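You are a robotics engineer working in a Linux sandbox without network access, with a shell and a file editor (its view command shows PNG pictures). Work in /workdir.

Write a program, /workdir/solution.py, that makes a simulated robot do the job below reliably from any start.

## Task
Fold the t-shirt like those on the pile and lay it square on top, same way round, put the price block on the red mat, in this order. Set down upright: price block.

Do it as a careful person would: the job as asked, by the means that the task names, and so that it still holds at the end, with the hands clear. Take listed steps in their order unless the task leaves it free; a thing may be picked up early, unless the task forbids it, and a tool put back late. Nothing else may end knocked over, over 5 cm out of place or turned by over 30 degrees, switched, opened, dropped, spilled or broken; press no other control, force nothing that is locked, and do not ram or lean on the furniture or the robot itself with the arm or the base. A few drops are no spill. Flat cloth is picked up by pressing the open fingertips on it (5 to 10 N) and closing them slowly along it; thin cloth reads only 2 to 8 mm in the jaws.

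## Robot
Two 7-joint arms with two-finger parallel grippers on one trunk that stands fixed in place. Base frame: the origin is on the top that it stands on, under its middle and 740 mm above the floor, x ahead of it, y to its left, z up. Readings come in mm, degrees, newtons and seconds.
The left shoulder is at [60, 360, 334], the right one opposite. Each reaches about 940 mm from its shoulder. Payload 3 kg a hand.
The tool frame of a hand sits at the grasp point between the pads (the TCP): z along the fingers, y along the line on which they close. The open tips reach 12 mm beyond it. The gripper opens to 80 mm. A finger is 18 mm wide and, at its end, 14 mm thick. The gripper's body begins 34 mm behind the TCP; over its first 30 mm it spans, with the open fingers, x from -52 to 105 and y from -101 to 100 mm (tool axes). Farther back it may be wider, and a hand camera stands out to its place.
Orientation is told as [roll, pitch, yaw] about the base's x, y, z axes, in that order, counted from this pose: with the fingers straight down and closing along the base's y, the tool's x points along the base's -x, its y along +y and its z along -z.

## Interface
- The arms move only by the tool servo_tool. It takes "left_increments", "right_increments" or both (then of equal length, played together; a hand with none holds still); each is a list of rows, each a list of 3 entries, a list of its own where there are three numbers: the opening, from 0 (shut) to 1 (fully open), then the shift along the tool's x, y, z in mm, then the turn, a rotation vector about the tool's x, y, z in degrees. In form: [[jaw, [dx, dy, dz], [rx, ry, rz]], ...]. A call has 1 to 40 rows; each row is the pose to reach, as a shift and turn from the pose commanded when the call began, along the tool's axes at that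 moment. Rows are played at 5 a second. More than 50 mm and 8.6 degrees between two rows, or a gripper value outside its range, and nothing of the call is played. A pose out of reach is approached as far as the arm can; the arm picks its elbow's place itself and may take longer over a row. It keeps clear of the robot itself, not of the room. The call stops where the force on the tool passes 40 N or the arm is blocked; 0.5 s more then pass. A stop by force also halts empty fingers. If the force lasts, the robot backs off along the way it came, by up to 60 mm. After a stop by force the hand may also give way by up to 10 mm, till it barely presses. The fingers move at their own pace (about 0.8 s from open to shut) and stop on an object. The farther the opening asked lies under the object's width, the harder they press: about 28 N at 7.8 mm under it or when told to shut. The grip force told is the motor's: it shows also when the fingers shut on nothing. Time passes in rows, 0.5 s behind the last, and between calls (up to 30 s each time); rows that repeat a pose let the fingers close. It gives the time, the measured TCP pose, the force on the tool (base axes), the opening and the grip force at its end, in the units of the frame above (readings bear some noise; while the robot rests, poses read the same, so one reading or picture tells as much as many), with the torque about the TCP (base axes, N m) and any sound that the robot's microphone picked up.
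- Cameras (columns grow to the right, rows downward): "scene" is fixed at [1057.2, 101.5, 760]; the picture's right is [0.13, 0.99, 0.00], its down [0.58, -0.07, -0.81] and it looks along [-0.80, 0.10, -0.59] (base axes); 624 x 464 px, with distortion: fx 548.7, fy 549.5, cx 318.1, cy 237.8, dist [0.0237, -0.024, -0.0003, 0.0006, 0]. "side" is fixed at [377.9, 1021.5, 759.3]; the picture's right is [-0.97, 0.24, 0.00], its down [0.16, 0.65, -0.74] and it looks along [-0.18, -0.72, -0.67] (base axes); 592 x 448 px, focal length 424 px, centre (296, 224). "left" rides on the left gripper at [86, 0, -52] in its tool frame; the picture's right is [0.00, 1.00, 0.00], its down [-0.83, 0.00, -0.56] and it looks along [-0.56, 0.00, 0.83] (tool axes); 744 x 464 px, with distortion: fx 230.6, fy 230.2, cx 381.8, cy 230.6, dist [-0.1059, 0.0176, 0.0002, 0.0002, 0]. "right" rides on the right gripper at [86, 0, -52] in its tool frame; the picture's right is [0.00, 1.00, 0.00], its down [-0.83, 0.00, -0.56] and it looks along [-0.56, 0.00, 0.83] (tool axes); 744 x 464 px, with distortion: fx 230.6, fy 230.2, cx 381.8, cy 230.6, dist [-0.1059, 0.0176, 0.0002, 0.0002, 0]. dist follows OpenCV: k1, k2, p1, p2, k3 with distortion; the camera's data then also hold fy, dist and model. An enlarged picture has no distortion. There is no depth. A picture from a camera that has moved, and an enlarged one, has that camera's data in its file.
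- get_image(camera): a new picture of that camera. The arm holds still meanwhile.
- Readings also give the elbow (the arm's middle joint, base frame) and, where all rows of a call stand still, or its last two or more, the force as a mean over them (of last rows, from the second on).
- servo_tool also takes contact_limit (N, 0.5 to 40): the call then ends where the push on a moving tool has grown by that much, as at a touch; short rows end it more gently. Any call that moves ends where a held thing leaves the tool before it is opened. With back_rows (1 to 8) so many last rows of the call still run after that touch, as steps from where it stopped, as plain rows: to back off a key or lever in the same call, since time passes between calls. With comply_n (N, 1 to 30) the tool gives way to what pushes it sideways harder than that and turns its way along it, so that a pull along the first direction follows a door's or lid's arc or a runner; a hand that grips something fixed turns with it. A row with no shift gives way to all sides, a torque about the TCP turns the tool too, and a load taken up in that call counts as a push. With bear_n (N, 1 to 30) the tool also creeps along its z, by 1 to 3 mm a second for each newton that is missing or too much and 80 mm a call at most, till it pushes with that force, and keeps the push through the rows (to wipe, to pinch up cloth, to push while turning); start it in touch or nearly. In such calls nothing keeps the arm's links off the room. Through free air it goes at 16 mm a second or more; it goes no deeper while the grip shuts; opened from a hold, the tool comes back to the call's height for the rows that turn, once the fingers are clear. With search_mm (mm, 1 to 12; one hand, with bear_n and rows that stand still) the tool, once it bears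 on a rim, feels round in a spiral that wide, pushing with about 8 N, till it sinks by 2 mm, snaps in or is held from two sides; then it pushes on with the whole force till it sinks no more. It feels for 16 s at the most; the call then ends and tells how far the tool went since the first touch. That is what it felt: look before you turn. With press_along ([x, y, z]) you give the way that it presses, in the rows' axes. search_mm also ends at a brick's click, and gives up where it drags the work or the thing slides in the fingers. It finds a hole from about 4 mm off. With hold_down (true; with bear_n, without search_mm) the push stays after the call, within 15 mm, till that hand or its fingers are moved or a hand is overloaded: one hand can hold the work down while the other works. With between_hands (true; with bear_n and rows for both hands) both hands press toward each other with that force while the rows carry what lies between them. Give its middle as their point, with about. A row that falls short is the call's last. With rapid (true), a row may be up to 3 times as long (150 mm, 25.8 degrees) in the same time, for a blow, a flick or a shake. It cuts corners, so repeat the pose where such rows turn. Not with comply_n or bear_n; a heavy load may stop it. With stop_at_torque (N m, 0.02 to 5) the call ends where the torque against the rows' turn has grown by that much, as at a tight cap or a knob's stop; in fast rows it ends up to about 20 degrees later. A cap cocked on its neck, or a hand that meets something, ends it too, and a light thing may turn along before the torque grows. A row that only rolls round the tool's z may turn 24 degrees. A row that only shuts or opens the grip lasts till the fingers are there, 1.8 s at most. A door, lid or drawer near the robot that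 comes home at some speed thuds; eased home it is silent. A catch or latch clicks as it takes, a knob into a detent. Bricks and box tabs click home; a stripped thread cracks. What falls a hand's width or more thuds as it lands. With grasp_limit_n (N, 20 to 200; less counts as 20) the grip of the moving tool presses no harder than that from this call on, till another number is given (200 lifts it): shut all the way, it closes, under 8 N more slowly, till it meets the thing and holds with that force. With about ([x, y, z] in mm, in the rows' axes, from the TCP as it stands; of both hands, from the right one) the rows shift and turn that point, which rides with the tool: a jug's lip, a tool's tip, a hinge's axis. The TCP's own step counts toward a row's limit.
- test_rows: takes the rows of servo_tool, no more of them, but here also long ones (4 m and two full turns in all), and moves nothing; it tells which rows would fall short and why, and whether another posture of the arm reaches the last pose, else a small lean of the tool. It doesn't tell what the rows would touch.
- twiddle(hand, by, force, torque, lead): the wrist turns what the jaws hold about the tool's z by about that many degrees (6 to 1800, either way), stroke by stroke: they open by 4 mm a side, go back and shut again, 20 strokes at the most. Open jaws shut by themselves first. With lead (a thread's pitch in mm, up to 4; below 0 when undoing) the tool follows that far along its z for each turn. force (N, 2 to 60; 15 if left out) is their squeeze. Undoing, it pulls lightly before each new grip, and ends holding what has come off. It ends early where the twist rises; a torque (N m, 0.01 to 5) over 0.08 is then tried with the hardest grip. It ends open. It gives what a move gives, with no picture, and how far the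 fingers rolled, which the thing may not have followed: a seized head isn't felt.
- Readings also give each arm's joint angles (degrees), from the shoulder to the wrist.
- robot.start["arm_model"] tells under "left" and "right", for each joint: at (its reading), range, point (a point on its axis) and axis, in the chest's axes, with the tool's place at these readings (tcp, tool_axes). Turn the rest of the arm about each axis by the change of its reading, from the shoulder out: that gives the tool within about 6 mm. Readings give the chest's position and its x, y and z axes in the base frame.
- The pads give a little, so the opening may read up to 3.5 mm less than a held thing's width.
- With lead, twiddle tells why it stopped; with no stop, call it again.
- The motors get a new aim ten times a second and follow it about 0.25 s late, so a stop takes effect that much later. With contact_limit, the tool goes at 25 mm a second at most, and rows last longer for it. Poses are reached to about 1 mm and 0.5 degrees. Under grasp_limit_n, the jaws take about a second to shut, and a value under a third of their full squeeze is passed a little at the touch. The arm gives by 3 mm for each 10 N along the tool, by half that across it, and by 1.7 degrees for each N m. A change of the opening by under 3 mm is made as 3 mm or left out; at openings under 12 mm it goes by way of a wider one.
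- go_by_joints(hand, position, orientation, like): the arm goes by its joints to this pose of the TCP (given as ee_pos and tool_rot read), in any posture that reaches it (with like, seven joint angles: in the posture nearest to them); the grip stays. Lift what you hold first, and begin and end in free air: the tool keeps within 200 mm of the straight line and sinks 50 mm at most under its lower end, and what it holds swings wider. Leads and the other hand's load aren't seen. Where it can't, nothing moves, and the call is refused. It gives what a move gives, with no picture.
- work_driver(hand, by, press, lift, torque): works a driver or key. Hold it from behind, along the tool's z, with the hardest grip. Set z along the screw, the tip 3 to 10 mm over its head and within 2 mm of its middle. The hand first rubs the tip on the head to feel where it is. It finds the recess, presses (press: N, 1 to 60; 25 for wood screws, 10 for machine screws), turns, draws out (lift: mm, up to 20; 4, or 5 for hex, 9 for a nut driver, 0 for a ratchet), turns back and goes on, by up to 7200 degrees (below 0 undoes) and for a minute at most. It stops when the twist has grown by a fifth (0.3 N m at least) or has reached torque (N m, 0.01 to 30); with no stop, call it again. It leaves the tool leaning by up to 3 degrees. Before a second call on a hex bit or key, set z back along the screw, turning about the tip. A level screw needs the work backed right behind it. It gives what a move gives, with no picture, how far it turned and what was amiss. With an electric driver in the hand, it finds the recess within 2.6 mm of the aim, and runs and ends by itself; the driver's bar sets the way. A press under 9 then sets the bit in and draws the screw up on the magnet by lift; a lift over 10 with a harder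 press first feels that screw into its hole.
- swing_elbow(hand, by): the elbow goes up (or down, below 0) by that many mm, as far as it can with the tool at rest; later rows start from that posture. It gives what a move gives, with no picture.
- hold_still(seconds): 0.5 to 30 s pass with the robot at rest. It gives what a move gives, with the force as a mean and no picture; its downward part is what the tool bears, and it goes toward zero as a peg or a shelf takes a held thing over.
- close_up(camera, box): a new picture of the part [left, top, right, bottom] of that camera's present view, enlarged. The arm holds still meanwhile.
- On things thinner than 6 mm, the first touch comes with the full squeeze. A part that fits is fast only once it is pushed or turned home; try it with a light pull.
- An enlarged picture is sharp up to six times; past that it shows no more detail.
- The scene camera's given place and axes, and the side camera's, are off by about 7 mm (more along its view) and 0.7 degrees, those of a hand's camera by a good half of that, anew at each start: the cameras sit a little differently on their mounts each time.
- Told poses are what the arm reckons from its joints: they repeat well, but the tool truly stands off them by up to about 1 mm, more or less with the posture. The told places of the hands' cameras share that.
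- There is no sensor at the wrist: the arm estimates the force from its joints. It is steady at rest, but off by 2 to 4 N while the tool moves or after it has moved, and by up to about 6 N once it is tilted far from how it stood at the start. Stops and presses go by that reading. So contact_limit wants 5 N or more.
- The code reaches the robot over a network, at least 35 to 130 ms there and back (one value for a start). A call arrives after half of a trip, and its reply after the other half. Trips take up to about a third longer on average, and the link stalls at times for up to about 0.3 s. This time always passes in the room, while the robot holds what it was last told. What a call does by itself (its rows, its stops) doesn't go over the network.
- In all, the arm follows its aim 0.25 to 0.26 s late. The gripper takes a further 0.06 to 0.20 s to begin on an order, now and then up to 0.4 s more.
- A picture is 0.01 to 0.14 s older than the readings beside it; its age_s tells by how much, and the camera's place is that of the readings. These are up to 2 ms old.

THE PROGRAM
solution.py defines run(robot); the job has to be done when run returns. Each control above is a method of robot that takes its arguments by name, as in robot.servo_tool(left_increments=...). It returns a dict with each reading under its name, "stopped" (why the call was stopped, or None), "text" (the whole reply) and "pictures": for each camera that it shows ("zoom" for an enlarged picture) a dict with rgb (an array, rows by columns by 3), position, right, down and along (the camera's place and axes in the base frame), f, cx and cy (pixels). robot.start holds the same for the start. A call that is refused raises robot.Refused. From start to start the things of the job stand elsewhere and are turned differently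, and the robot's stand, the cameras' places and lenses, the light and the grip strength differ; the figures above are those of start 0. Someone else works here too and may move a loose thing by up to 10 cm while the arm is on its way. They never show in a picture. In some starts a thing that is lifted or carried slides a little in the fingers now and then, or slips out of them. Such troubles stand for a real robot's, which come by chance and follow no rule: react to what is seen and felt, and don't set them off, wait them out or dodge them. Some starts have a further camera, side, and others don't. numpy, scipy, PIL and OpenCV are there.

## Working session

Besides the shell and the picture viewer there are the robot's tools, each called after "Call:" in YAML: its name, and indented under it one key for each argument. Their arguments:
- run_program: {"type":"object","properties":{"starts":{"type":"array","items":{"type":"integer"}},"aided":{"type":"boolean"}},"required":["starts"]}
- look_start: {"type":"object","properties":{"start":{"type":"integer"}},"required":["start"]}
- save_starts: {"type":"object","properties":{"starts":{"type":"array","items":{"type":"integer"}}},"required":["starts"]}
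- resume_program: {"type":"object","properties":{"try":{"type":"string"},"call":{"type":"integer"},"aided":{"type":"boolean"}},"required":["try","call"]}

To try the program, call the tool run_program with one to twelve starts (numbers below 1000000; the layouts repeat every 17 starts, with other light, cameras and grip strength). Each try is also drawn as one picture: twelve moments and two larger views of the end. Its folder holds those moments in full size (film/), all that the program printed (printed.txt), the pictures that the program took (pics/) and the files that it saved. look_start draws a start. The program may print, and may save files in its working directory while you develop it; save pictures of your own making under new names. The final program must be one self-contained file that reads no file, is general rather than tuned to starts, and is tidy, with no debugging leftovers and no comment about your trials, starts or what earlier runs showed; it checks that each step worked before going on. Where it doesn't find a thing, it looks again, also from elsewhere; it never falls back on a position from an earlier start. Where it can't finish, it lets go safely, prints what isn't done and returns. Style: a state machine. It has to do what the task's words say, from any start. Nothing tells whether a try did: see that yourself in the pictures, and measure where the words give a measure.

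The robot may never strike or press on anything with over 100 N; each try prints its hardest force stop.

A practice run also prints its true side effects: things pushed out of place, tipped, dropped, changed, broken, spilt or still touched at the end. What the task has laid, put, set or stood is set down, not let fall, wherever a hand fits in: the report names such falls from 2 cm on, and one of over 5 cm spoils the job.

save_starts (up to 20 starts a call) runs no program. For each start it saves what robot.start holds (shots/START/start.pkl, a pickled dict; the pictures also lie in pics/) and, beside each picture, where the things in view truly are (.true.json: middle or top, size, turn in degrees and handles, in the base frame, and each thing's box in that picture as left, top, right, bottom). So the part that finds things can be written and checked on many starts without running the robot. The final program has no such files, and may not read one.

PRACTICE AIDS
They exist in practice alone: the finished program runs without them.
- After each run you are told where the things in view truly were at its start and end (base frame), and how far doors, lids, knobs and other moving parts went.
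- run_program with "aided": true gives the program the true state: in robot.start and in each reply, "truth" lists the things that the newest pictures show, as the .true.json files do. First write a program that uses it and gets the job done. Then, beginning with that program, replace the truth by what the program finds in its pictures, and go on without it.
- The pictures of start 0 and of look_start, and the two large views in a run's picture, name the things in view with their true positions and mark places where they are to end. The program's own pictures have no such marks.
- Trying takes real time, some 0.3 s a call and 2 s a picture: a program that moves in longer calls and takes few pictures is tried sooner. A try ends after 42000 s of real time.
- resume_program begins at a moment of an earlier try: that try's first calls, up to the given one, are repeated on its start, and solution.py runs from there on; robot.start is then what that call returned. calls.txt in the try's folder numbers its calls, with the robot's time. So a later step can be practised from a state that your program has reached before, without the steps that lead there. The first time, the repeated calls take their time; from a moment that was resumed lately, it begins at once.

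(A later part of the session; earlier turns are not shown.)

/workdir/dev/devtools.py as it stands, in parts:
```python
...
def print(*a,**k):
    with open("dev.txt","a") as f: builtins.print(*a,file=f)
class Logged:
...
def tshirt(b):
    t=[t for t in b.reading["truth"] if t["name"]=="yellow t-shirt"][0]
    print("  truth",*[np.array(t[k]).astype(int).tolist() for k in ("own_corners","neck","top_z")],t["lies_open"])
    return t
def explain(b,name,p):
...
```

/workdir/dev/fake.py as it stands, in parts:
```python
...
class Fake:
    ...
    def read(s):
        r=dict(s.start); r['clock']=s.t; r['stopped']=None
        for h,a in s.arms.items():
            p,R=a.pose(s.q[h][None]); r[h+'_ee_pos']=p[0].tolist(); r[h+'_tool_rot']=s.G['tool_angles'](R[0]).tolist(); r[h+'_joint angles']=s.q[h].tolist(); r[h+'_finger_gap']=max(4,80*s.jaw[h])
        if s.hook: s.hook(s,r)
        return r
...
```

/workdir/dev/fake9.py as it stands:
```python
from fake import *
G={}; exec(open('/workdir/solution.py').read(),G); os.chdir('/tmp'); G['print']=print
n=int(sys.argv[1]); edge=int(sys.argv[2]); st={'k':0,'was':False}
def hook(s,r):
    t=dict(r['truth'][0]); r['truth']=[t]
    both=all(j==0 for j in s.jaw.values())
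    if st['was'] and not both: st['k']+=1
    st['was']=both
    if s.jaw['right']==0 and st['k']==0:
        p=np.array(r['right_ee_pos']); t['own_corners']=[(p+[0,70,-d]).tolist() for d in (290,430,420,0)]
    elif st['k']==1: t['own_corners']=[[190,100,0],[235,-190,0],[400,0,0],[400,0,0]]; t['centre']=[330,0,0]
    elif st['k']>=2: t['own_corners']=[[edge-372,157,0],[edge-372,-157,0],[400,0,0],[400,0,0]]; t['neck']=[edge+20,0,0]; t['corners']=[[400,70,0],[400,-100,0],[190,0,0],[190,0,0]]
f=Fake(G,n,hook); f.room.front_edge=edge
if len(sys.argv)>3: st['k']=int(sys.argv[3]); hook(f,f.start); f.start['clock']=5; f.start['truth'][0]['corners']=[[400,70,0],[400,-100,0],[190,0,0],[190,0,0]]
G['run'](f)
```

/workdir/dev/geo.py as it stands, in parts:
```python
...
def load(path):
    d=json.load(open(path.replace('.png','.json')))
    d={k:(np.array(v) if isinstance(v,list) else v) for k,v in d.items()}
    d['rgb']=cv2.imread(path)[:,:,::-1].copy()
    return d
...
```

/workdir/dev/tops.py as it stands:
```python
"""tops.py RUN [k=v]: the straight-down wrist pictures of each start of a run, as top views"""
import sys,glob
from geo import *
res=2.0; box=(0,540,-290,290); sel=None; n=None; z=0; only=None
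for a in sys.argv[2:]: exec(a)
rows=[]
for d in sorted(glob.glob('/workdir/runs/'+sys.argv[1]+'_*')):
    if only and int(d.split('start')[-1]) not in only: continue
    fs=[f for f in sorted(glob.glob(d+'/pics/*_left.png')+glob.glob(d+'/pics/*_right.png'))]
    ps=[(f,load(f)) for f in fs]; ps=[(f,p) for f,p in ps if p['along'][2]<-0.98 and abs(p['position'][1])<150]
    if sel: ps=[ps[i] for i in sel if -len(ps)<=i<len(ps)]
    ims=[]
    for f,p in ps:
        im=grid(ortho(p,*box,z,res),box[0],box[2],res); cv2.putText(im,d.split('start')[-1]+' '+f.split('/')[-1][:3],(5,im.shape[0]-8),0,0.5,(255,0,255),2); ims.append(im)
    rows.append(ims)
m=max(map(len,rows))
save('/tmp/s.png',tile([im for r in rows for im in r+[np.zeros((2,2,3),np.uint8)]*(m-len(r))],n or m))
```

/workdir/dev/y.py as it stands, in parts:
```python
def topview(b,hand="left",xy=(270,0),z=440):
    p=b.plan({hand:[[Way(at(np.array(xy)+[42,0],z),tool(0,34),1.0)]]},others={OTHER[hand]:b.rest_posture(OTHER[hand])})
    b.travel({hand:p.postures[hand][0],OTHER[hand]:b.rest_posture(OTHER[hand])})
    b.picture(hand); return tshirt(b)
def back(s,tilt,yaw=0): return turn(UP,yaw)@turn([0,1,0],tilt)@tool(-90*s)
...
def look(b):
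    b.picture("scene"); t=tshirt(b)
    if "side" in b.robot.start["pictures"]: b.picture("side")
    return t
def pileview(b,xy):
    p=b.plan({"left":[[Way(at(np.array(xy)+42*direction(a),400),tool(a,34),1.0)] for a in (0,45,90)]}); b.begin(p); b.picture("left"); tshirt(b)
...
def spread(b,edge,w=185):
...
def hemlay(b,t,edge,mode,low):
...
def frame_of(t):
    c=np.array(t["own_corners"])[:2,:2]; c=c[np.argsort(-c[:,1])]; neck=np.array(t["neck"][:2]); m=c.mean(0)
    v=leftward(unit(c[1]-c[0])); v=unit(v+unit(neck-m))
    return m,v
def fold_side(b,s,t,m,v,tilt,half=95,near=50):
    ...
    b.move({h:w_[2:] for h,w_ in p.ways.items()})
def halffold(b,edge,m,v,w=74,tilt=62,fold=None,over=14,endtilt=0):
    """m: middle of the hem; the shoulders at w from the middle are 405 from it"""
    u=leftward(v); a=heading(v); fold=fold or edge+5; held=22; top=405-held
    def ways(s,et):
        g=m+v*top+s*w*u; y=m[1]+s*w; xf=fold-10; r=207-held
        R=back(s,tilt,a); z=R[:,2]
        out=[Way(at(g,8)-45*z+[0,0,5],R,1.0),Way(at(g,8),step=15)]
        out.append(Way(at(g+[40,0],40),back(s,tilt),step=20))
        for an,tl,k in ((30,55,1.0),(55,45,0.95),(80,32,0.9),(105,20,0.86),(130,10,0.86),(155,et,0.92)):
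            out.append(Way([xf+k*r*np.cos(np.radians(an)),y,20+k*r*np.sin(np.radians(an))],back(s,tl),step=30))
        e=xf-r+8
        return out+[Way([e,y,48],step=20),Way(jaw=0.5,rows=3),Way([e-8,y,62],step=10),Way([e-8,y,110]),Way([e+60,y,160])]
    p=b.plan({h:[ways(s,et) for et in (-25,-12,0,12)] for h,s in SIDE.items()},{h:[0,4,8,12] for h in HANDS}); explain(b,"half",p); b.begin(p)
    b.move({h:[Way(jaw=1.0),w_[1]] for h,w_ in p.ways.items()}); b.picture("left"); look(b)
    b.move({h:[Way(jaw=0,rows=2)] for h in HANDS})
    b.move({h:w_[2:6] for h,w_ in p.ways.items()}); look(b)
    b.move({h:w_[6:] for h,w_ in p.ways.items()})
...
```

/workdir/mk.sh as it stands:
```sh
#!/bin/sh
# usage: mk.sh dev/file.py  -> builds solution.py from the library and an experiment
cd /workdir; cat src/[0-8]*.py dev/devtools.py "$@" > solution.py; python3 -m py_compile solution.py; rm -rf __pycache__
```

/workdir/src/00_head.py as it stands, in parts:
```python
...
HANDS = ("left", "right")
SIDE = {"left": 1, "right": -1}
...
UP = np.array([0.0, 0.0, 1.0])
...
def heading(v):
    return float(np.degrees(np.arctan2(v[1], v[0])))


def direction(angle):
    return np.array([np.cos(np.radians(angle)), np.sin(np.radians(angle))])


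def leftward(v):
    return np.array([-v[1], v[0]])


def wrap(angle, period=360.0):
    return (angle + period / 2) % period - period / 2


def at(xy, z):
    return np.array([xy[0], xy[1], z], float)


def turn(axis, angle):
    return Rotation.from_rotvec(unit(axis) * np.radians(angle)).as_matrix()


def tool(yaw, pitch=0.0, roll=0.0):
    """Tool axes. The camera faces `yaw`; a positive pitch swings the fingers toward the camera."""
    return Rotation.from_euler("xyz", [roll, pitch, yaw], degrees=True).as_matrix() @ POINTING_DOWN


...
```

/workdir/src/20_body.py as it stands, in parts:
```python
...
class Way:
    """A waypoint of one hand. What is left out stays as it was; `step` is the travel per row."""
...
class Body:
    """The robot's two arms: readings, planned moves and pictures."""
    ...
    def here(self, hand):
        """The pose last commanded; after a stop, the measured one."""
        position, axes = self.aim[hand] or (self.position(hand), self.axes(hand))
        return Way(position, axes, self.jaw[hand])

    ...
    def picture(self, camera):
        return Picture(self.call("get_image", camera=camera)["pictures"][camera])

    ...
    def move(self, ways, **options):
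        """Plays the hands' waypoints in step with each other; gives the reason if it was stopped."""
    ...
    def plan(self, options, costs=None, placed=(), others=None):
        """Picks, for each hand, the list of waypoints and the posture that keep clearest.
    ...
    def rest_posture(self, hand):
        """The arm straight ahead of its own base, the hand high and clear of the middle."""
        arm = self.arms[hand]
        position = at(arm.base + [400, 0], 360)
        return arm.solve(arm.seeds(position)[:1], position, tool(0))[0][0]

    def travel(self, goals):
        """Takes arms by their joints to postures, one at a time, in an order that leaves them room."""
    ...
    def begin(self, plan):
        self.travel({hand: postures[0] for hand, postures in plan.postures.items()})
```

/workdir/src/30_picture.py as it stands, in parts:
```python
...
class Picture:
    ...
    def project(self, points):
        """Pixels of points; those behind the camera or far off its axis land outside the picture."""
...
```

```bash
cd /workdir/dev; cat > piles.py <<'E'
import json,glob
def layout(n):
    out={}
    for f in glob.glob(f'/workdir/shots/{n}/pics/*.true.json'):
        for t in json.load(open(f))['things']:
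            if t['name'].startswith('folded'):
                if t['centre'][2]>45: out['pile']=t
            else: out[t['name']]=t
    return out
if __name__=='__main__':
    for n in list(range(17))+[17,34]:
        L=layout(n); p=L.get('pile'); print(n,p and (p['centre'][:2],p['yaw']),L['red mat']['top'][:2],L['price block']['centre'][:2],L['price block']['yaw'])
E
python3 piles.py
cat > k1.py <<'E'
from lib import *
from piles import layout
exec(open('devtools.py').read().split('def explain')[1].join(['def explain','']))
class R0:
    start=pickle.load(open('/workdir/shots/8/start.pkl','rb'))
b=Body(R0)
b.reading['right_joint angles']=b.rest_posture('right')
def grip(s,tilt,beta,yaw=0):
    # cloth frame: closing axis normal to the cloth; beta swings the fingers within the cloth's plane
    return turn(UP,yaw)@turn([0,1,0],tilt)@turn([1,0,0],beta)@tool(-90*s)
if __name__=='__main__':
  for n in (1,2,3,4,5,7,10,13,15):
    L=layout(n); pile=L['pile']; edge=L['red mat']['top'][0]+83; b.room.front_edge=edge
    a=pile['yaw']-90; u=direction(a); c=np.array(pile['centre'][:2]); front=c+u*114; top=62; deep=20
    res=[]
    for beta in (0,-15,-30,-40):
      for s in (1,-1):
        def P(d,z): return at(front+u*d,top+z)
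        opts=[[Way(P(-60,280),grip(s,t0,beta,a)),Way(P(-215,235),grip(s,t0,beta,a)),Way(P(-160,195),grip(s,t0,beta,a)),Way(P(-80,125),grip(s,35,beta,a)),Way(P(-deep,30),grip(s,40,beta,a))] for t0 in (0,20,35)]
        p=b.plan({'left':opts}); res.append("%4d/%d"%(p.clearance,p.option['left']))
    print(n,c,a,*res)
E
python3 k1.py
```

```text
0 None [347.0, 515.0] [302.0, 683.0] -17.0
1 ([192.0, 558.0], 96.0) [347.0, 565.0] [311.0, 762.0] -114.0
2 ([64.0, 597.0], 91.0) [347.0, 565.0] [277.0, 688.0] -33.0
3 ([167.0, 654.0], 109.0) [347.0, 565.0] [372.0, 685.0] 116.0
4 ([109.0, 561.0], 71.0) [347.0, 515.0] [309.0, 718.0] -155.0
5 ([177.0, 574.0], 108.0) [397.0, 565.0] [399.0, 756.0] -127.0
6 ([130.0, 586.0], 83.0) [347.0, 565.0] [398.0, 606.0] 98.0
7 ([136.0, 565.0], 68.0) [397.0, 515.0] [326.0, 578.0] 95.0
8 ([212.0, 546.0], 87.0) [397.0, 465.0] [396.0, 600.0] 73.0
9 ([219.0, 36.0], 71.0) [397.0, 115.0] [372.0, 234.0] -26.0
10 ([105.0, 610.0], 103.0) [397.0, 565.0] [381.0, 722.0] 26.0
11 ([168.0, 563.0], 90.0) [347.0, 565.0] [329.0, 719.0] -167.0
12 ([145.0, 580.0], 69.0) [397.0, 515.0] [372.0, 766.0] -173.0
13 ([214.0, 557.0], 62.0) [397.0, 515.0] [425.0, 641.0] 118.0
14 ([149.0, 591.0], 75.0) [347.0, 565.0] [355.0, 674.0] -122.0
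15 ([146.0, 572.0], 61.0) [347.0, 565.0] [384.0, 644.0] -89.0
16 ([178.0, 539.0], 78.0) [397.0, 465.0] [334.0, 724.0] 92.0
17 ([92.0, 570.0], 102.0) [347.0, 515.0] [302.0, 683.0] -17.0
34 ([92.0, 570.0], 102.0) [347.0, 515.0] [302.0, 684.0] -17.0
1 [192. 558.] 6.0   14/2   14/2   35/2   35/2   35/2   35/1   35/2   35/0
2 [ 64. 597.] 1.0    0/2    0/2   26/2   26/2   35/2   35/1   35/2   35/0
3 [167. 654.] 19.0   35/2   35/2   35/2   35/0   35/2   35/0   35/2   35/0
4 [109. 561.] -19.0 -135/2 -135/2    3/2    3/2   29/2   29/2   35/2   35/0
5 [177. 574.] 18.0   19/2   19/2   35/2   35/2   35/2   35/1   35/2   35/0
7 [136. 565.] -22.0 -105/2 -105/2   11/2   11/2   35/2   34/1   35/2   35/0
10 [105. 610.] 13.0   15/2   15/2   35/2   35/2   35/2   35/0   35/2   35/0
13 [214. 557.] -28.0    6/2    6/2   33/2   34/2   35/2   35/0   35/2   35/0
15 [146. 572.] -29.0 -109/2 -109/2   11/2   11/2   35/2   35/1   35/2   35/0
```

```bash
cd /workdir/dev; cat > k2.py <<'E'
from k1 import *
for n in (1,2,3,4,5,7,10,13,15,16):
    L=layout(n); pile=L['pile']; edge=L['red mat']['top'][0]+83; b.room.front_edge=edge
    a=pile['yaw']-90; u=direction(a); c=np.array(pile['centre'][:2]); front=c+u*114; top=62; deep=20
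    fold=np.array([edge+5,0.])
    for beta in (-30,):
        def P(d,z): return at(front+u*d,top+z)
        opts=[]
        for s in (1,-1):
          for t0 in (20,35):
            for t1 in (0,20):
              R=grip(s,60,beta); g=at(fold+[-deep,0],12)
              opts.append([Way(g-50*R[:,2]+[0,0,5],R,1.0),Way(g,step=15),Way(g+[-10,0,50],grip(s,45,beta),step=20),Way(g+[-60,0,150],grip(s,20,beta),step=30),Way(at(fold+[-60,30],300),grip(s,t1,beta),step=30),Way([400,400,330],grip(s,t1,beta,a),step=35),
                Way(P(-30,290),grip(s,t0,beta,a)),Way(P(-215,235),grip(s,t0,beta,a)),Way(P(-160,195),grip(s,t0,beta,a)),Way(P(-80,125),grip(s,35,beta,a)),Way(P(-deep,30),grip(s,40,beta,a))])
        p=b.plan({'left':opts}); explain(b,str(n),p)
E
python3 k2.py
```

```text
PLAN 1 22 {'left': 7} l.table=21@[414, 0, 12]
PLAN 2 10 {'left': 7} l.back=9@[-37, 595, 296] l.table=21@[414, 0, 12]
PLAN 3 22 {'left': 7} l.table=21@[414, 0, 12]
PLAN 4 -4 {'left': 7} l.back=-3@[13, 593, 296] l.table=21@[414, 0, 12]
PLAN 5 22 {'left': 7} l.table=21@[464, 0, 12]
PLAN 7 22 {'left': 7} l.table=21@[464, 0, 12]
PLAN 10 22 {'left': 7} l.table=21@[464, 0, 12]
PLAN 13 22 {'left': 7} l.table=21@[464, 0, 12]
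PLAN 15 22 {'left': 7} l.table=21@[414, 0, 12]
PLAN 16 22 {'left': 7} l.table=21@[464, 0, 12]
```

```bash
cd /workdir; python3 - <<'E'
s=open('dev/y.py').read()
a=s.index('def halffold'); 
s=s[:a]+'''def grip(s,tilt,beta,yaw=0): return turn(UP,yaw)@turn([0,1,0],tilt)@turn([1,0,0],beta)@tool(-90*s)
def halffold(b,edge,m,v,w=74,tilt=62,fold=None,held=22):
    """m: middle of the hem; the shoulders at w from the middle are 405 from it"""
    u=leftward(v); a=heading(v); fold=fold or edge+5; top=405-held
    def ways(s,et,beta):
        g=m+v*top+s*w*u; y=m[1]+s*w; xf=fold-10; r=207-held
        R=grip(s,tilt,-s*beta,a); z=R[:,2]
        out=[Way(at(g,8)-45*z+[0,0,5],R,1.0),Way(at(g,8),step=15)]
        out.append(Way(at(g+[40,0],40),grip(s,50,-s*beta),step=20))
        for an,tl,k in ((30,35,1.0),(55,30,0.95),(80,25,0.9),(105,15,0.86),(130,min(10,et+10),0.86),(155,et,0.92)):
            out.append(Way([xf+k*r*np.cos(np.radians(an)),y,20+k*r*np.sin(np.radians(an))],grip(s,tl,-s*beta),step=30))
        e=xf-r+8
        return out+[Way([e,y,48],step=20),Way(jaw=0.5,rows=3),Way([e-8,y,62],step=10),Way([e-8,y,110]),Way([e+60,y,160])]
    combos=[(et,beta) for et in (-25,-12,0,12) for beta in (0,8,16)]
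    p=b.plan({h:[ways(s,*c) for c in combos] for h,s in SIDE.items()},{h:[0.3*(c[0]+25)+0.6*c[1] for c in combos] for h in HANDS}); explain(b,"half",p); b.begin(p)
    b.move({h:[Way(jaw=1.0),w_[1]] for h,w_ in p.ways.items()}); b.picture("left"); look(b)
    b.move({h:[Way(jaw=0,rows=2)] for h in HANDS})
    b.move({h:w_[2:6] for h,w_ in p.ways.items()}); look(b)
    b.move({h:w_[6:10] for h,w_ in p.ways.items()}); look(b)
    b.move({h:w_[10:] for h,w_ in p.ways.items()})
def packet(pic):
    X,Y=np.meshgrid(np.arange(60,560,2.),np.arange(-250,250,2.),indexing="ij")
    uv=pic.project(np.stack([X,Y,np.full_like(X,10)],-1)).astype(np.float32)
    hsv=cv2.cvtColor(cv2.remap(pic.rgb,uv[...,0],uv[...,1],cv2.INTER_LINEAR),cv2.COLOR_RGB2HSV)
    m=ndimage.binary_opening((hsv[...,1]>95)&(hsv[...,2]>45),iterations=2)
    lab,n=ndimage.label(m)
    if not n: return np.array([430.,0]),0
    m=lab==np.argmax(np.bincount(lab.ravel())[1:])+1
    P=np.stack([X[m],Y[m]],1).astype(np.float32); c,sz,an=cv2.minAreaRect(P); an=wrap(an,90); v=direction(an); u=leftward(v)
    print("packet",np.round(c),np.round(np.ptp(P@v)),np.round(np.ptp(P@u)),round(an))
    return np.array(c)+v*((P-c)@v).max(),an
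def transfer(b,fold,an,pile,tilt=60,deep=20,beta=-30):
    a=pile[2]-90; u=direction(a); c=np.array(pile[:2]); front=c+u*112; top=62
    opts=[]
    def P(d,z): return at(front+u*d,top+z)
    for s in (1,-1):
      for t0 in (20,35):
        for t1 in (0,20):
          R=grip(s,tilt,beta,an); g=at(fold-deep*direction(an),14)
          opts.append([Way(g-50*R[:,2]+[0,0,5],R,1.0),Way(g,step=15),Way(g+[-10,0,50],grip(s,45,beta),step=20),Way(g+[-50,0,150],grip(s,20,beta),step=25),Way(at(fold+[-70,30],300),grip(s,t1,beta),step=25),Way([400,400,340],grip(s,t1,beta,a),step=30),
            Way(P(-30,290),grip(s,t0,beta,a),step=30),Way(P(-205,245),step=25),Way(P(-200,205),step=15),Way(P(-150,175),step=20),Way(P(-80,115),grip(s,35,beta,a),step=20),Way(P(-deep,34),grip(s,45,beta,a),step=20)])
    p=b.plan({"left":opts}); explain(b,"transfer",p); b.travel({"left":p.postures["left"][0],"right":b.rest_posture("right")}); w=p.ways["left"]
    b.move({"left":[Way(jaw=1.0)]+w[1:2]}); look(b)
    b.move({"left":[Way(jaw=0,rows=2)]})
    b.move({"left":w[2:5]}); look(b)
    b.move({"left":w[5:9]}); look(b)
    b.move({"left":w[9:]}); look(b)
    b.move({"left":[Way(jaw=0.5,rows=3),Way(b.here("left").position+at(u*45,12),step=15),Way(b.here("left").position+at(u*70,150))]})
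    pileview(b,c)
'''
s=s.replace('b.picture(hand); return tshirt(b)','b.last=b.picture(hand); return tshirt(b)')
open('dev/y.py','w').write(s)
E
cat > dev/e12.py <<'E'
PILES={0:(92,570,102),1:(192,558,96),2:(64,597,91),3:(167,654,109),4:(109,561,71),5:(177,574,108),6:(130,586,83),7:(136,565,68),8:(212,546,87),10:(105,610,103),11:(168,563,90),12:(145,580,69),13:(214,557,62),14:(149,591,75),15:(146,572,61),16:(178,539,78)}
KEYS=%KEYS%
def run(robot):
    robot=Logged(robot); b=Body(robot)
    c=np.array(tshirt(b)["centre"][:2]); n=min(KEYS,key=lambda k:np.linalg.norm(c-KEYS[k]))
    edge=480 if n in (5,7,8,9,10,12,13,16) else 430
    low,tilt={0:(True,0),1:(True,25),3:(False,0),6:(False,25),5:(True,0),8:(True,25),10:(False,0),13:(False,25)}.get(n,(True,0)); print("variant",n,edge,low,tilt)
    b.room.front_edge=edge
    t=spread(b,edge)
    t=hemlay(b,t,edge,"across",low)
    m,v=frame_of(t)
    fold_side(b,1,t,m,v,tilt); fold_side(b,-1,t,m,v,tilt)
    topview(b)
    halffold(b,edge,m,v); t=topview(b)
    fold,an=packet(b.last)
    transfer(b,fold,an,PILES[n])
E
cd dev; K=$(python3 -c "
from piles import layout
print({n:layout(n)['yellow t-shirt']['centre'][:2] for n in range(17)})"); sed -i "s/%KEYS%/$K/" e12.py; cd ..; ./mk.sh dev/y.py dev/e12.py; cd dev; for a in "0 430" "1 430" "3 430" "8 480" "10 480"; do echo == $a; python3 fake9.py $a 2>&1 | grep -E "PLAN|miss|variant|REF|Error"; done
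```

```text
== 0 430
variant 0 430 True 0
PLAN pick 31 {'right': 0}
PLAN lay -10 {'left': 11, 'right': 0} l.back=7@[349, 185, 450] l.jerk5=18@[391, 169, 130] r.jerk5=16@[391, -170, 130]
PLAN hem 4 {'left': 0, 'right': 3} l.joint4=5@[83, 134, 44] r.joint4=5@[83, -134, 44]
PLAN side 24 {'right': 8, 'left': 4}
PLAN side 24 {'left': 8, 'right': 8}
PLAN half 31 {'left': 9, 'right': 10}
PLAN transfer -102 {'left': 2} l.back=-92@[5, 551, 266] l.table=-102@[315, -24, 27] l.joint4=9@[318, 175, 317]
== 1 430
variant 1 430 True 25
PLAN pick 35 {'right': 0}
PLAN lay -10 {'left': 11, 'right': 1} l.back=6@[349, 185, 450] l.jerk5=18@[391, 169, 130] r.back=18@[235, -176, 384]
PLAN hem 4 {'left': 0, 'right': 3} l.joint4=5@[83, 134, 44] r.joint4=5@[83, -134, 44]
PLAN side 19 {'right': 8, 'left': 4} r.trunk=18@[108, 39, 31]
PLAN side 19 {'left': 8, 'right': 8} l.trunk=18@[108, -39, 31]
PLAN half 31 {'left': 9, 'right': 10}
PLAN transfer -102 {'left': 0} l.back=-37@[285, 75, 300] l.table=-102@[349, 56, 27]
== 3 430
variant 3 430 False 0
PLAN pick 13 {'right': 2} r.trunk=13@[109, 52, 15]
PLAN lay -10 {'left': 11, 'right': 1} l.back=6@[349, 185, 450] l.jerk5=18@[391, 169, 130]
PLAN hem 5 {'left': 2, 'right': 5} l.joint4=5@[123, 133, 112] r.joint4=7@[101, -134, 74]
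PLAN side 24 {'right': 8, 'left': 4}
PLAN side 24 {'left': 8, 'right': 8}
PLAN half 31 {'left': 9, 'right': 10}
PLAN transfer -102 {'left': 3} l.back=-16@[231, 129, 308] l.table=-102@[244, 31, 27] l.joint4=10@[231, 129, 308]
== 8 480
variant 8 480 True 25
PLAN pick 35 {'right': 0}
PLAN lay -1 {'left': 1, 'right': 0} l.back=1@[351, 155, 425]
PLAN hem 8 {'left': 0, 'right': 3} l.joint4=10@[127, 134, 28] r.joint4=8@[253, -164, 59]
PLAN side 35 {'right': 8, 'left': 4}
PLAN side 29 {'left': 6, 'right': 6}
PLAN half 35 {'left': 10, 'right': 6}
PLAN transfer -102 {'left': 1} l.back=-100@[124, 550, 266] l.table=-102@[350, -1, 27]
== 10 480
variant 10 480 False 0
PLAN pick 35 {'right': 2}
PLAN lay 0 {'left': 1, 'right': 0} l.back=1@[351, 155, 425]
PLAN hem 8 {'left': 2, 'right': 4} l.joint4=14@[215, 81, 59] r.joint4=7@[151, -134, 71]
PLAN side 35 {'right': 5, 'left': 0}
PLAN side 35 {'left': 5, 'right': 5}
PLAN half 35 {'left': 10, 'right': 6}
PLAN transfer -78 {'left': 7} l.table=-78@[409, 0, 14]
```

```bash
cd /workdir; sed -i 's/explain(b,"transfer",p); b.travel/explain(b,"transfer",p)\n    if p.clearance<-20: return\n    b.travel/' dev/y.py; ./mk.sh dev/y.py dev/e12.py
```

```text
(no output)
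```

Call:
run_program:
  starts: [0,1,3,6,5,8,10,13]
  aided: true

```text
start 0: the program ran to its end; ended at 172 s after 98 calls; force stops 4, the hardest at 65 N; side effects: shop tee on the floor; picture: runs/015_start0/film.png
truly, at the start (base frame, mm): yellow t-shirt middle [233.0, -87.0, 26.0], its own corners (two of the hem, then the upper outer ends) [[215.0, -82.0, 1.0], [254.0, -136.0, 1.0], [279.0, -170.0, 5.0], [161.0, -20.0, 1.0]], the middle of its top edge [244.0, -201.0, 1.0], 24% lying open; price block middle [302.0, 683.0, 18.0], turned -17.0 degrees; red mat top [347.0, 515.0, 3.0], turned 90.0 degrees
truly, at the end (base frame, mm): yellow t-shirt middle [445.0, -21.0, -724.0], its own corners (two of the hem, then the upper outer ends) [[530.0, -158.0, -727.0], [516.0, 67.0, -726.0], [488.0, 161.0, -739.0], [502.0, -185.0, -739.0]], the middle of its top edge [396.0, 8.0, -738.0], 33% lying open; price block middle [302.0, 683.0, 18.0], turned -17.0 degrees; red mat top [347.0, 515.0, 3.0], turned 90.0 degrees; folded yellow t-shirt middle [92.0, 570.0, 52.0], turned 102.0 degrees; folded yellow t-shirt middle [86.0, 571.0, 31.0], turned 104.0 degrees; folded yellow t-shirt middle [81.0, 563.0, 10.0], turned 101.0 degrees

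start 1: the program ran to its end; ended at 163 s after 96 calls; force stops 5, the hardest at 71 N; side effects: shop tee on the floor; picture: runs/015_start1/film.png
truly, at the start (base frame, mm): yellow t-shirt middle [241.0, 34.0, 26.0], its own corners (two of the hem, then the upper outer ends) [[223.0, 40.0, 1.0], [257.0, -17.0, 1.0], [280.0, -53.0, 5.0], [174.0, 107.0, 1.0]], the middle of its top edge [242.0, -81.0, 1.0], 24% lying open; price block middle [311.0, 762.0, 18.0], turned -114.0 degrees; red mat top [347.0, 565.0, 3.0], turned 90.0 degrees; folded yellow t-shirt middle [192.0, 558.0, 52.0], turned 96.0 degrees; folded yellow t-shirt middle [185.0, 559.0, 31.0], turned 97.0 degrees; folded yellow t-shirt middle [180.0, 554.0, 10.0], turned 94.0 degrees
truly, at the end (base frame, mm): yellow t-shirt middle [429.0, -12.0, -722.0], its own corners (two of the hem, then the upper outer ends) [[468.0, -118.0, -689.0], [469.0, 78.0, -722.0], [396.0, 176.0, -736.0], [466.0, -196.0, -726.0]], the middle of its top edge [467.0, 2.0, -738.0], 30% lying open; price block middle [311.0, 762.0, 18.0], turned -114.0 degrees; red mat top [347.0, 565.0, 3.0], turned 90.0 degrees; folded yellow t-shirt middle [192.0, 558.0, 52.0], turned 96.0 degrees; folded yellow t-shirt middle [185.0, 559.0, 31.0], turned 97.0 degrees; folded yellow t-shirt middle [180.0, 554.0, 10.0], turned 94.0 degrees

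start 3: the program ran to its end; ended at 156 s after 97 calls; force stops 6, the hardest at 54 N; side effects: none; picture: runs/015_start3/film.png
truly, at the start (base frame, mm): yellow t-shirt middle [176.0, -32.0, 26.0], its own corners (two of the hem, then the upper outer ends) [[159.0, -24.0, 1.0], [189.0, -83.0, 1.0], [208.0, -121.0, 5.0], [114.0, 46.0, 1.0]], the middle of its top edge [169.0, -146.0, 1.0], 24% lying open; price block middle [372.0, 685.0, 18.0], turned 116.0 degrees; red mat top [347.0, 565.0, 3.0], turned 90.0 degrees; folded yellow t-shirt middle [167.0, 654.0, 52.0], turned 109.0 degrees; folded yellow t-shirt middle [161.0, 661.0, 31.0], turned 110.0 degrees; folded yellow t-shirt middle [158.0, 651.0, 10.0], turned 108.0 degrees
truly, at the end (base frame, mm): yellow t-shirt middle [278.0, -201.0, 20.0], its own corners (two of the hem, then the upper outer ends) [[303.0, -209.0, 3.0], [144.0, -230.0, 1.0], [267.0, -166.0, 2.0], [377.0, -175.0, 28.0]], the middle of its top edge [278.0, -164.0, 2.0], 27% lying open; price block middle [372.0, 685.0, 18.0], turned 116.0 degrees; red mat top [347.0, 565.0, 3.0], turned 90.0 degrees; folded yellow t-shirt middle [167.0, 654.0, 52.0], turned 109.0 degrees; folded yellow t-shirt middle [161.0, 661.0, 31.0], turned 110.0 degrees; folded yellow t-shirt middle [158.0, 651.0, 10.0], turned 108.0 degrees

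start 6: the program crashed; ended at 108 s after 52 calls; force stops 1, the hardest at 71 N; side effects: shop tee is still touched; picture: runs/015_start6/film.png
truly, at the start (base frame, mm): yellow t-shirt middle [213.0, 25.0, 26.0], its own corners (two of the hem, then the upper outer ends) [[198.0, 37.0, 1.0], [214.0, -28.0, 1.0], [225.0, -69.0, 5.0], [170.0, 115.0, 1.0]], the middle of its top edge [180.0, -85.0, 1.0], 24% lying open; price block middle [398.0, 606.0, 18.0], turned 98.0 degrees; red mat top [347.0, 565.0, 3.0], turned 90.0 degrees; folded yellow t-shirt middle [130.0, 586.0, 52.0], turned 83.0 degrees; folded yellow t-shirt middle [128.0, 598.0, 31.0], turned 84.0 degrees
truly, at the end (base frame, mm): yellow t-shirt middle [454.0, -361.0, 91.0], its own corners (two of the hem, then the upper outer ends) [[512.0, -350.0, 49.0], [462.0, -384.0, 297.0], [400.0, -377.0, 53.0], [454.0, -351.0, -123.0]], the middle of its top edge [434.0, -388.0, -39.0], 13% lying open; price block middle [398.0, 606.0, 18.0], turned 98.0 degrees; red mat top [347.0, 565.0, 3.0], turned 90.0 degrees
Traceback (most recent call last):
  File "solution.py", line 681, in run
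    fold_side(b,1,t,m,v,tilt); fold_side(b,-1,t,m,v,tilt)
                               ~~~~~~~~~^^^^^^^^^^^^^^^^^
  File "solution.py", line 614, in fold_side
    p=b.plan(opts,costs); explain(b,"side",p); b.begin(p)
                                               ~~~~~~~^^^
  File "solution.py", line 440, in begin
    self.travel({hand: postures[0] for hand, postures in plan.postures.items()})
    ~~~~~~~~~~~^^^^^^^^^^^^^^^^^^^^^^^^^^^^^^^^^^^^^^^^^^^^^^^^^^^^^^^^^^^^^^^^^
  File "solution.py", line 434, in travel
    raise Setback("the %s arm was stopped: %s" % (hand, stopped))
<run_path>.Setback: the left arm was stopped: stopped (left hand): the force on the tool passed its limit at 71 N (the readings are from after the stop); the commanded pose is now the measured one

start 5: the program ran to its end; ended at 185 s after 95 calls; force stops 8, the hardest at 66 N; side effects: none; picture: runs/015_start5/film.png
truly, at the start (base frame, mm): yellow t-shirt middle [248.0, -52.0, 26.0], its own corners (two of the hem, then the upper outer ends) [[229.0, -50.0, 1.0], [277.0, -96.0, 1.0], [308.0, -125.0, 5.0], [164.0, 1.0, 1.0]], the middle of its top edge [280.0, -162.0, 1.0], 24% lying open; price block middle [399.0, 756.0, 18.0], turned -127.0 degrees; red mat top [397.0, 565.0, 3.0], turned 90.0 degrees; folded yellow t-shirt middle [177.0, 574.0, 52.0], turned 108.0 degrees; folded yellow t-shirt middle [171.0, 579.0, 31.0], turned 109.0 degrees; folded yellow t-shirt middle [167.0, 570.0, 10.0], turned 106.0 degrees
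truly, at the end (base frame, mm): yellow t-shirt middle [304.0, 8.0, 8.0], its own corners (two of the hem, then the upper outer ends) [[89.0, -43.0, 15.0], [96.0, 61.0, 24.0], [422.0, 61.0, 26.0], [422.0, -58.0, 22.0]], the middle of its top edge [486.0, 22.0, 1.0], 50% lying open; price block middle [399.0, 756.0, 18.0], turned -127.0 degrees; red mat top [397.0, 565.0, 3.0], turned 90.0 degrees; folded yellow t-shirt middle [177.0, 574.0, 52.0], turned 108.0 degrees; folded yellow t-shirt middle [171.0, 579.0, 31.0], turned 109.0 degrees; folded yellow t-shirt middle [167.0, 570.0, 10.0], turned 106.0 degrees

start 8: the program crashed; ended at 111 s after 58 calls; force stops 0; side effects: shop tee on the floor; picture: runs/015_start8/film.png
truly, at the start (base frame, mm): yellow t-shirt middle [254.0, -52.0, 26.0], its own corners (two of the hem, then the upper outer ends) [[236.0, -47.0, 1.0], [276.0, -101.0, 1.0], [302.0, -134.0, 5.0], [180.0, 14.0, 1.0]], the middle of its top edge [268.0, -166.0, 1.0], 24% lying open; price block middle [396.0, 600.0, 18.0], turned 73.0 degrees; red mat top [397.0, 465.0, 3.0], turned 90.0 degrees; folded yellow t-shirt middle [212.0, 546.0, 52.0], turned 87.0 degrees; folded yellow t-shirt middle [208.0, 555.0, 31.0], turned 88.0 degrees; folded yellow t-shirt middle [203.0, 551.0, 10.0], turned 85.0 degrees
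truly, at the end (base frame, mm): yellow t-shirt middle [479.0, 36.0, -728.0], its own corners (two of the hem, then the upper outer ends) [[475.0, -191.0, -723.0], [609.0, -21.0, -737.0], [570.0, 263.0, -732.0], [386.0, -82.0, -739.0]], the middle of its top edge [468.0, 141.0, -738.0], 43% lying open; price block middle [396.0, 600.0, 18.0], turned 73.0 degrees; red mat top [397.0, 465.0, 3.0], turned 90.0 degrees
Traceback (most recent call last):
  File "solution.py", line 681, in run
    fold_side(b,1,t,m,v,tilt); fold_side(b,-1,t,m,v,tilt)
                               ~~~~~~~~~^^^^^^^^^^^^^^^^^
  File "solution.py", line 618, in fold_side
    b.move({h:w_[2:] for h,w_ in p.ways.items()})
    ~~~~~~^^^^^^^^^^^^^^^^^^^^^^^^^^^^^^^^^^^^^^^
  File "solution.py", line 314, in move
    stopped = self.call("servo_tool", **rows, **options)["stopped"]
              ~~~~~~~~~^^^^^^^^^^^^^^^^^^^^^^^^^^^^^^^^^
  File "solution.py", line 286, in call
    reply = getattr(self.robot, control)(**arguments)
  File "solution.py", line 484, in call
    r = getattr(self._r, name)(**kw)
Refused: row 1 steps farther than a row can; nothing moved

start 10: the program crashed; ended at 118 s after 54 calls; force stops 2, the hardest at 66 N; side effects: none; picture: runs/015_start10/film.png
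truly, at the start (base frame, mm): yellow t-shirt middle [217.0, -90.0, 26.0], its own corners (two of the hem, then the upper outer ends) [[200.0, -82.0, 1.0], [228.0, -143.0, 1.0], [246.0, -181.0, 5.0], [159.0, -10.0, 1.0]], the middle of its top edge [206.0, -205.0, 1.0], 24% lying open; price block middle [381.0, 722.0, 18.0], turned 26.0 degrees; red mat top [397.0, 565.0, 3.0], turned 90.0 degrees; folded yellow t-shirt middle [105.0, 610.0, 52.0], turned 103.0 degrees; folded yellow t-shirt middle [98.0, 612.0, 31.0], turned 104.0 degrees; folded yellow t-shirt middle [94.0, 603.0, 10.0], turned 102.0 degrees
truly, at the end (base frame, mm): yellow t-shirt middle [313.0, -123.0, 13.0], its own corners (two of the hem, then the upper outer ends) [[96.0, -156.0, 2.0], [210.0, -101.0, 1.0], [423.0, 24.0, 9.0], [390.0, -214.0, 18.0]], the middle of its top edge [481.0, -141.0, 2.0], 40% lying open; price block middle [381.0, 722.0, 18.0], turned 26.0 degrees; red mat top [397.0, 565.0, 3.0], turned 90.0 degrees
Traceback (most recent call last):
  File "solution.py", line 681, in run
    fold_side(b,1,t,m,v,tilt); fold_side(b,-1,t,m,v,tilt)
                               ~~~~~~~~~^^^^^^^^^^^^^^^^^
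  File "solution.py", line 614, in fold_side
    p=b.plan(opts,costs); explain(b,"side",p); b.begin(p)
                                               ~~~~~~~^^^
  File "solution.py", line 440, in begin
    self.travel({hand: postures[0] for hand, postures in plan.postures.items()})
    ~~~~~~~~~~~^^^^^^^^^^^^^^^^^^^^^^^^^^^^^^^^^^^^^^^^^^^^^^^^^^^^^^^^^^^^^^^^^
  File "solution.py", line 434, in travel
    raise Setback("the %s arm was stopped: %s" % (hand, stopped))
<run_path>.Setback: the left arm was stopped: stopped in row 12 (left hand): the force on the tool passed its limit at 66 N (the readings are from after the stop); the commanded pose is now the measured one

start 13: the program ran to its end; ended at 163 s after 80 calls; force stops 1, the hardest at 82 N; side effects: shop tee on the floor; picture: runs/015_start13/film.png
truly, at the start (base frame, mm): yellow t-shirt middle [184.0, -95.0, 26.0], its own corners (two of the hem, then the upper outer ends) [[168.0, -86.0, 1.0], [192.0, -148.0, 1.0], [208.0, -187.0, 5.0], [131.0, -12.0, 1.0]], the middle of its top edge [167.0, -209.0, 1.0], 24% lying open; price block middle [425.0, 641.0, 18.0], turned 118.0 degrees; red mat top [397.0, 515.0, 3.0], turned 90.0 degrees; folded yellow t-shirt middle [214.0, 557.0, 52.0], turned 62.0 degrees; folded yellow t-shirt middle [216.0, 560.0, 31.0], turned 63.0 degrees; folded yellow t-shirt middle [208.0, 558.0, 10.0], turned 61.0 degrees
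truly, at the end (base frame, mm): yellow t-shirt middle [472.0, -284.0, -724.0], its own corners (two of the hem, then the upper outer ends) [[473.0, -317.0, -695.0], [619.0, -210.0, -735.0], [410.0, -386.0, -723.0], [503.0, -364.0, -739.0]], the middle of its top edge [381.0, -291.0, -734.0], 30% lying open; price block middle [425.0, 641.0, 18.0], turned 118.0 degrees; red mat top [397.0, 515.0, 3.0], turned 90.0 degrees
```

```bash
cd /workdir/dev; python3 tops.py 015 'sel=[1,2,3,4]' res=2.4 n=8; for n in 0 5; do echo == $n; grep -E "PLAN|STOP|variant|gap [0-9]\.|packet" ../runs/015_start$n/dev.txt | cut -c1-210 | awk '!/gap [0-9]\./ || /STOP/ || (NR>0 && /F\[[-0-9, ]*\] gap [0-9]\..*\, 1[0-9]\] \[/)' | head -24; done
```

```text
== 0
variant 0 430 True 0
PLAN pick 31 {'right': 0}
PLAN lay -5 {'left': 2, 'right': 0} l.back=8@[349, 184, 449] r.joint7=0@[434, -184, 170]
PLAN hem 9 {'left': 1, 'right': 1} l.joint4=9@[83, 134, 46] r.joint4=9@[83, -134, 46]
  #34 servo t=64 (+1.3, real 1) L [495, 44, 9] [0, 0, -86] F[-2, -1, 2] gap 0.0/21.6 R [508, -137, 12] [0, 0, 94] F[-1, -1, 0] gap 0.0/21.8 
PLAN side 35 {'right': 0, 'left': 0}
  #47 servo t=96 (+1.4, real 1) L [426, 280, 12] [0, 0, 80] F[-1, -1, 4] gap 0.0/21.6 R [389, 29, 12] [0, 0, 80] F[0, 2, 1] gap 0.0/22.0 
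PLAN side -72 {'left': 6, 'right': 3} between=-72@[561, 90, 114]
PLAN half -371 {'left': 3, 'right': 0} l.jerk5=7@[239, 28, 109] r.joint2=0@[528, -35, 10] between=-74@[585, 28, 112]
PLAN transfer -5 {'left': 7} l.back=-5@[1, 550, 306]
  #83 servo t=162 (+1.2, real 1) L [429, 5, 10] [60, 16, 117] F[0, 0, 4] gap 50.0/1.6 STOP stopped in row 1 (left hand): the force on the tool passed its limit at 50 N (the readings are from after the stop); th
  #84 servo t=163 (+1.0, real 1) L [430, 5, 16] [56, 18, 116] F[5, -5, 0] gap 39.6/2.2 STOP stopped in row 3 (left hand): the force on the tool passed its limit at 65 N (the readings are from after the stop); t
  #87 servo t=164 (+1.0, real 1) L [437, 6, 6] [56, 18, 117] F[4, 3, 4] gap 17.0/2.7 STOP stopped in row 2 (left hand): the force on the tool passed its limit at 53 N (the readings are from after the stop); the
  #90 servo t=165 (+1.1, real 1) L [436, 11, 8] [54, 19, 117] F[0, 0, 3] gap 30.0/0.2 STOP stopped in row 2 (left hand): the force on the tool passed its limit at 51 N (the readings are from after the stop); th
== 5
variant 5 480 True 0
PLAN pick 35 {'right': 0}
PLAN lay 5 {'left': 1, 'right': 1} l.back=5@[349, 184, 449]
PLAN hem 24 {'left': 2, 'right': 2}
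  #34 servo t=68 (+2.0, real 19) L [335, 75, 16] [0, 0, -80] F[-1, 0, 6] gap 2.4/45.0 R [373, -141, 17] [0, 0, 100] F[0, 0, 9] gap 2.1/45.1 
PLAN side 35 {'right': 5, 'left': 0}
  #47 servo t=100 (+2.0, real 17) L [399, 158, 16] [0, 0, -1] F[-1, 1, 7] gap 2.4/44.9 R [144, 150, 14] [0, 0, 180] F[-3, 0, 8] gap 3.3/45.2 
PLAN side 31 {'left': 5, 'right': 5}
  #55 servo t=127 (+2.0, real 17) L [142, -138, 15] [0, 0, 180] F[0, 2, 6] gap 1.8/45.4 R [398, -152, 15] [0, 0, 180] F[0, 0, 6] gap 2.4/44.8 
PLAN half 35 {'left': 10, 'right': 6}
  #66 servo t=156 (+1.5, real 4) L [489, 79, 4] [-61, -4, -83] F[24, -2, -12] gap 12.9/44.5 R [479, -70, 0] [61, 0, 90] F[-3, 0, -3] gap 52.8/0.1 STOP stopped in row 1 (right hand): the force on the tool passed
  #67 servo t=157 (+1.1, real 7) L [488, 79, 4] [-59, -4, -83] F[3, 2, -2] gap 12.9/44.8 R [490, -70, 11] [58, 0, 90] F[1, 1, 5] gap 1.8/45.1 STOP stopped in row 2 (left hand): the force on the tool passed its 
  #70 servo t=158 (+1.2, real 6) L [488, 79, 5] [-56, -5, -83] F[4, -2, -1] gap 13.5/44.5 R [489, -71, 19] [56, 0, 90] F[1, 0, 0] gap 1.5/44.7 STOP stopped in row 2 (left hand): the force on the tool passed its
  #73 servo t=161 (+2.7, real 12) L [478, 79, 10] [-53, -6, -83] F[2, 1, -2] gap 43.2/2.3 R [480, -71, 18] [54, 0, 90] F[7, 2, -6] gap 40.5/3.1 STOP stopped in row 7 (left hand): the force on the tool passed it
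packet [281.   9.] 425.0 186.0 1
PLAN transfer 30 {'left': 7}
  #81 servo t=174 (+1.6, real 8) L [483, 16, 8] [62, 15, 118] F[1, 0, -2] gap 37.8/0.0 STOP stopped in row 1 (left hand): the force on the tool passed its limit at 56 N (the readings are from after the stop); t
  #82 servo t=175 (+1.0, real 6) L [487, 17, 9] [58, 17, 118] F[2, 1, -2] gap 30.3/0.0 STOP stopped in row 2 (left hand): the force on the tool passed its limit at 54 N (the readings are from after the stop); t
  #85 servo t=176 (+1.3, real 4) L [489, 25, 7] [57, 17, 118] F[1, 0, -2] gap 26.7/2.5 STOP stopped in row 2 (left hand): the force on the tool passed its limit at 64 N (the readings are from after the stop); t
  #88 servo t=178 (+1.3, real 5) L [485, 31, 10] [56, 18, 119] F[2, -2, -5] gap 23.7/1.6 STOP stopped in row 2 (left hand): the force on the tool passed its limit at 50 N (the readings are from after the stop);awk: cmd. line:1: warning: regexp escape sequence `\,' is not a known regexp operator
awk: cmd. line:1: warning: regexp escape sequence `\,' is not a known regexp operator
```

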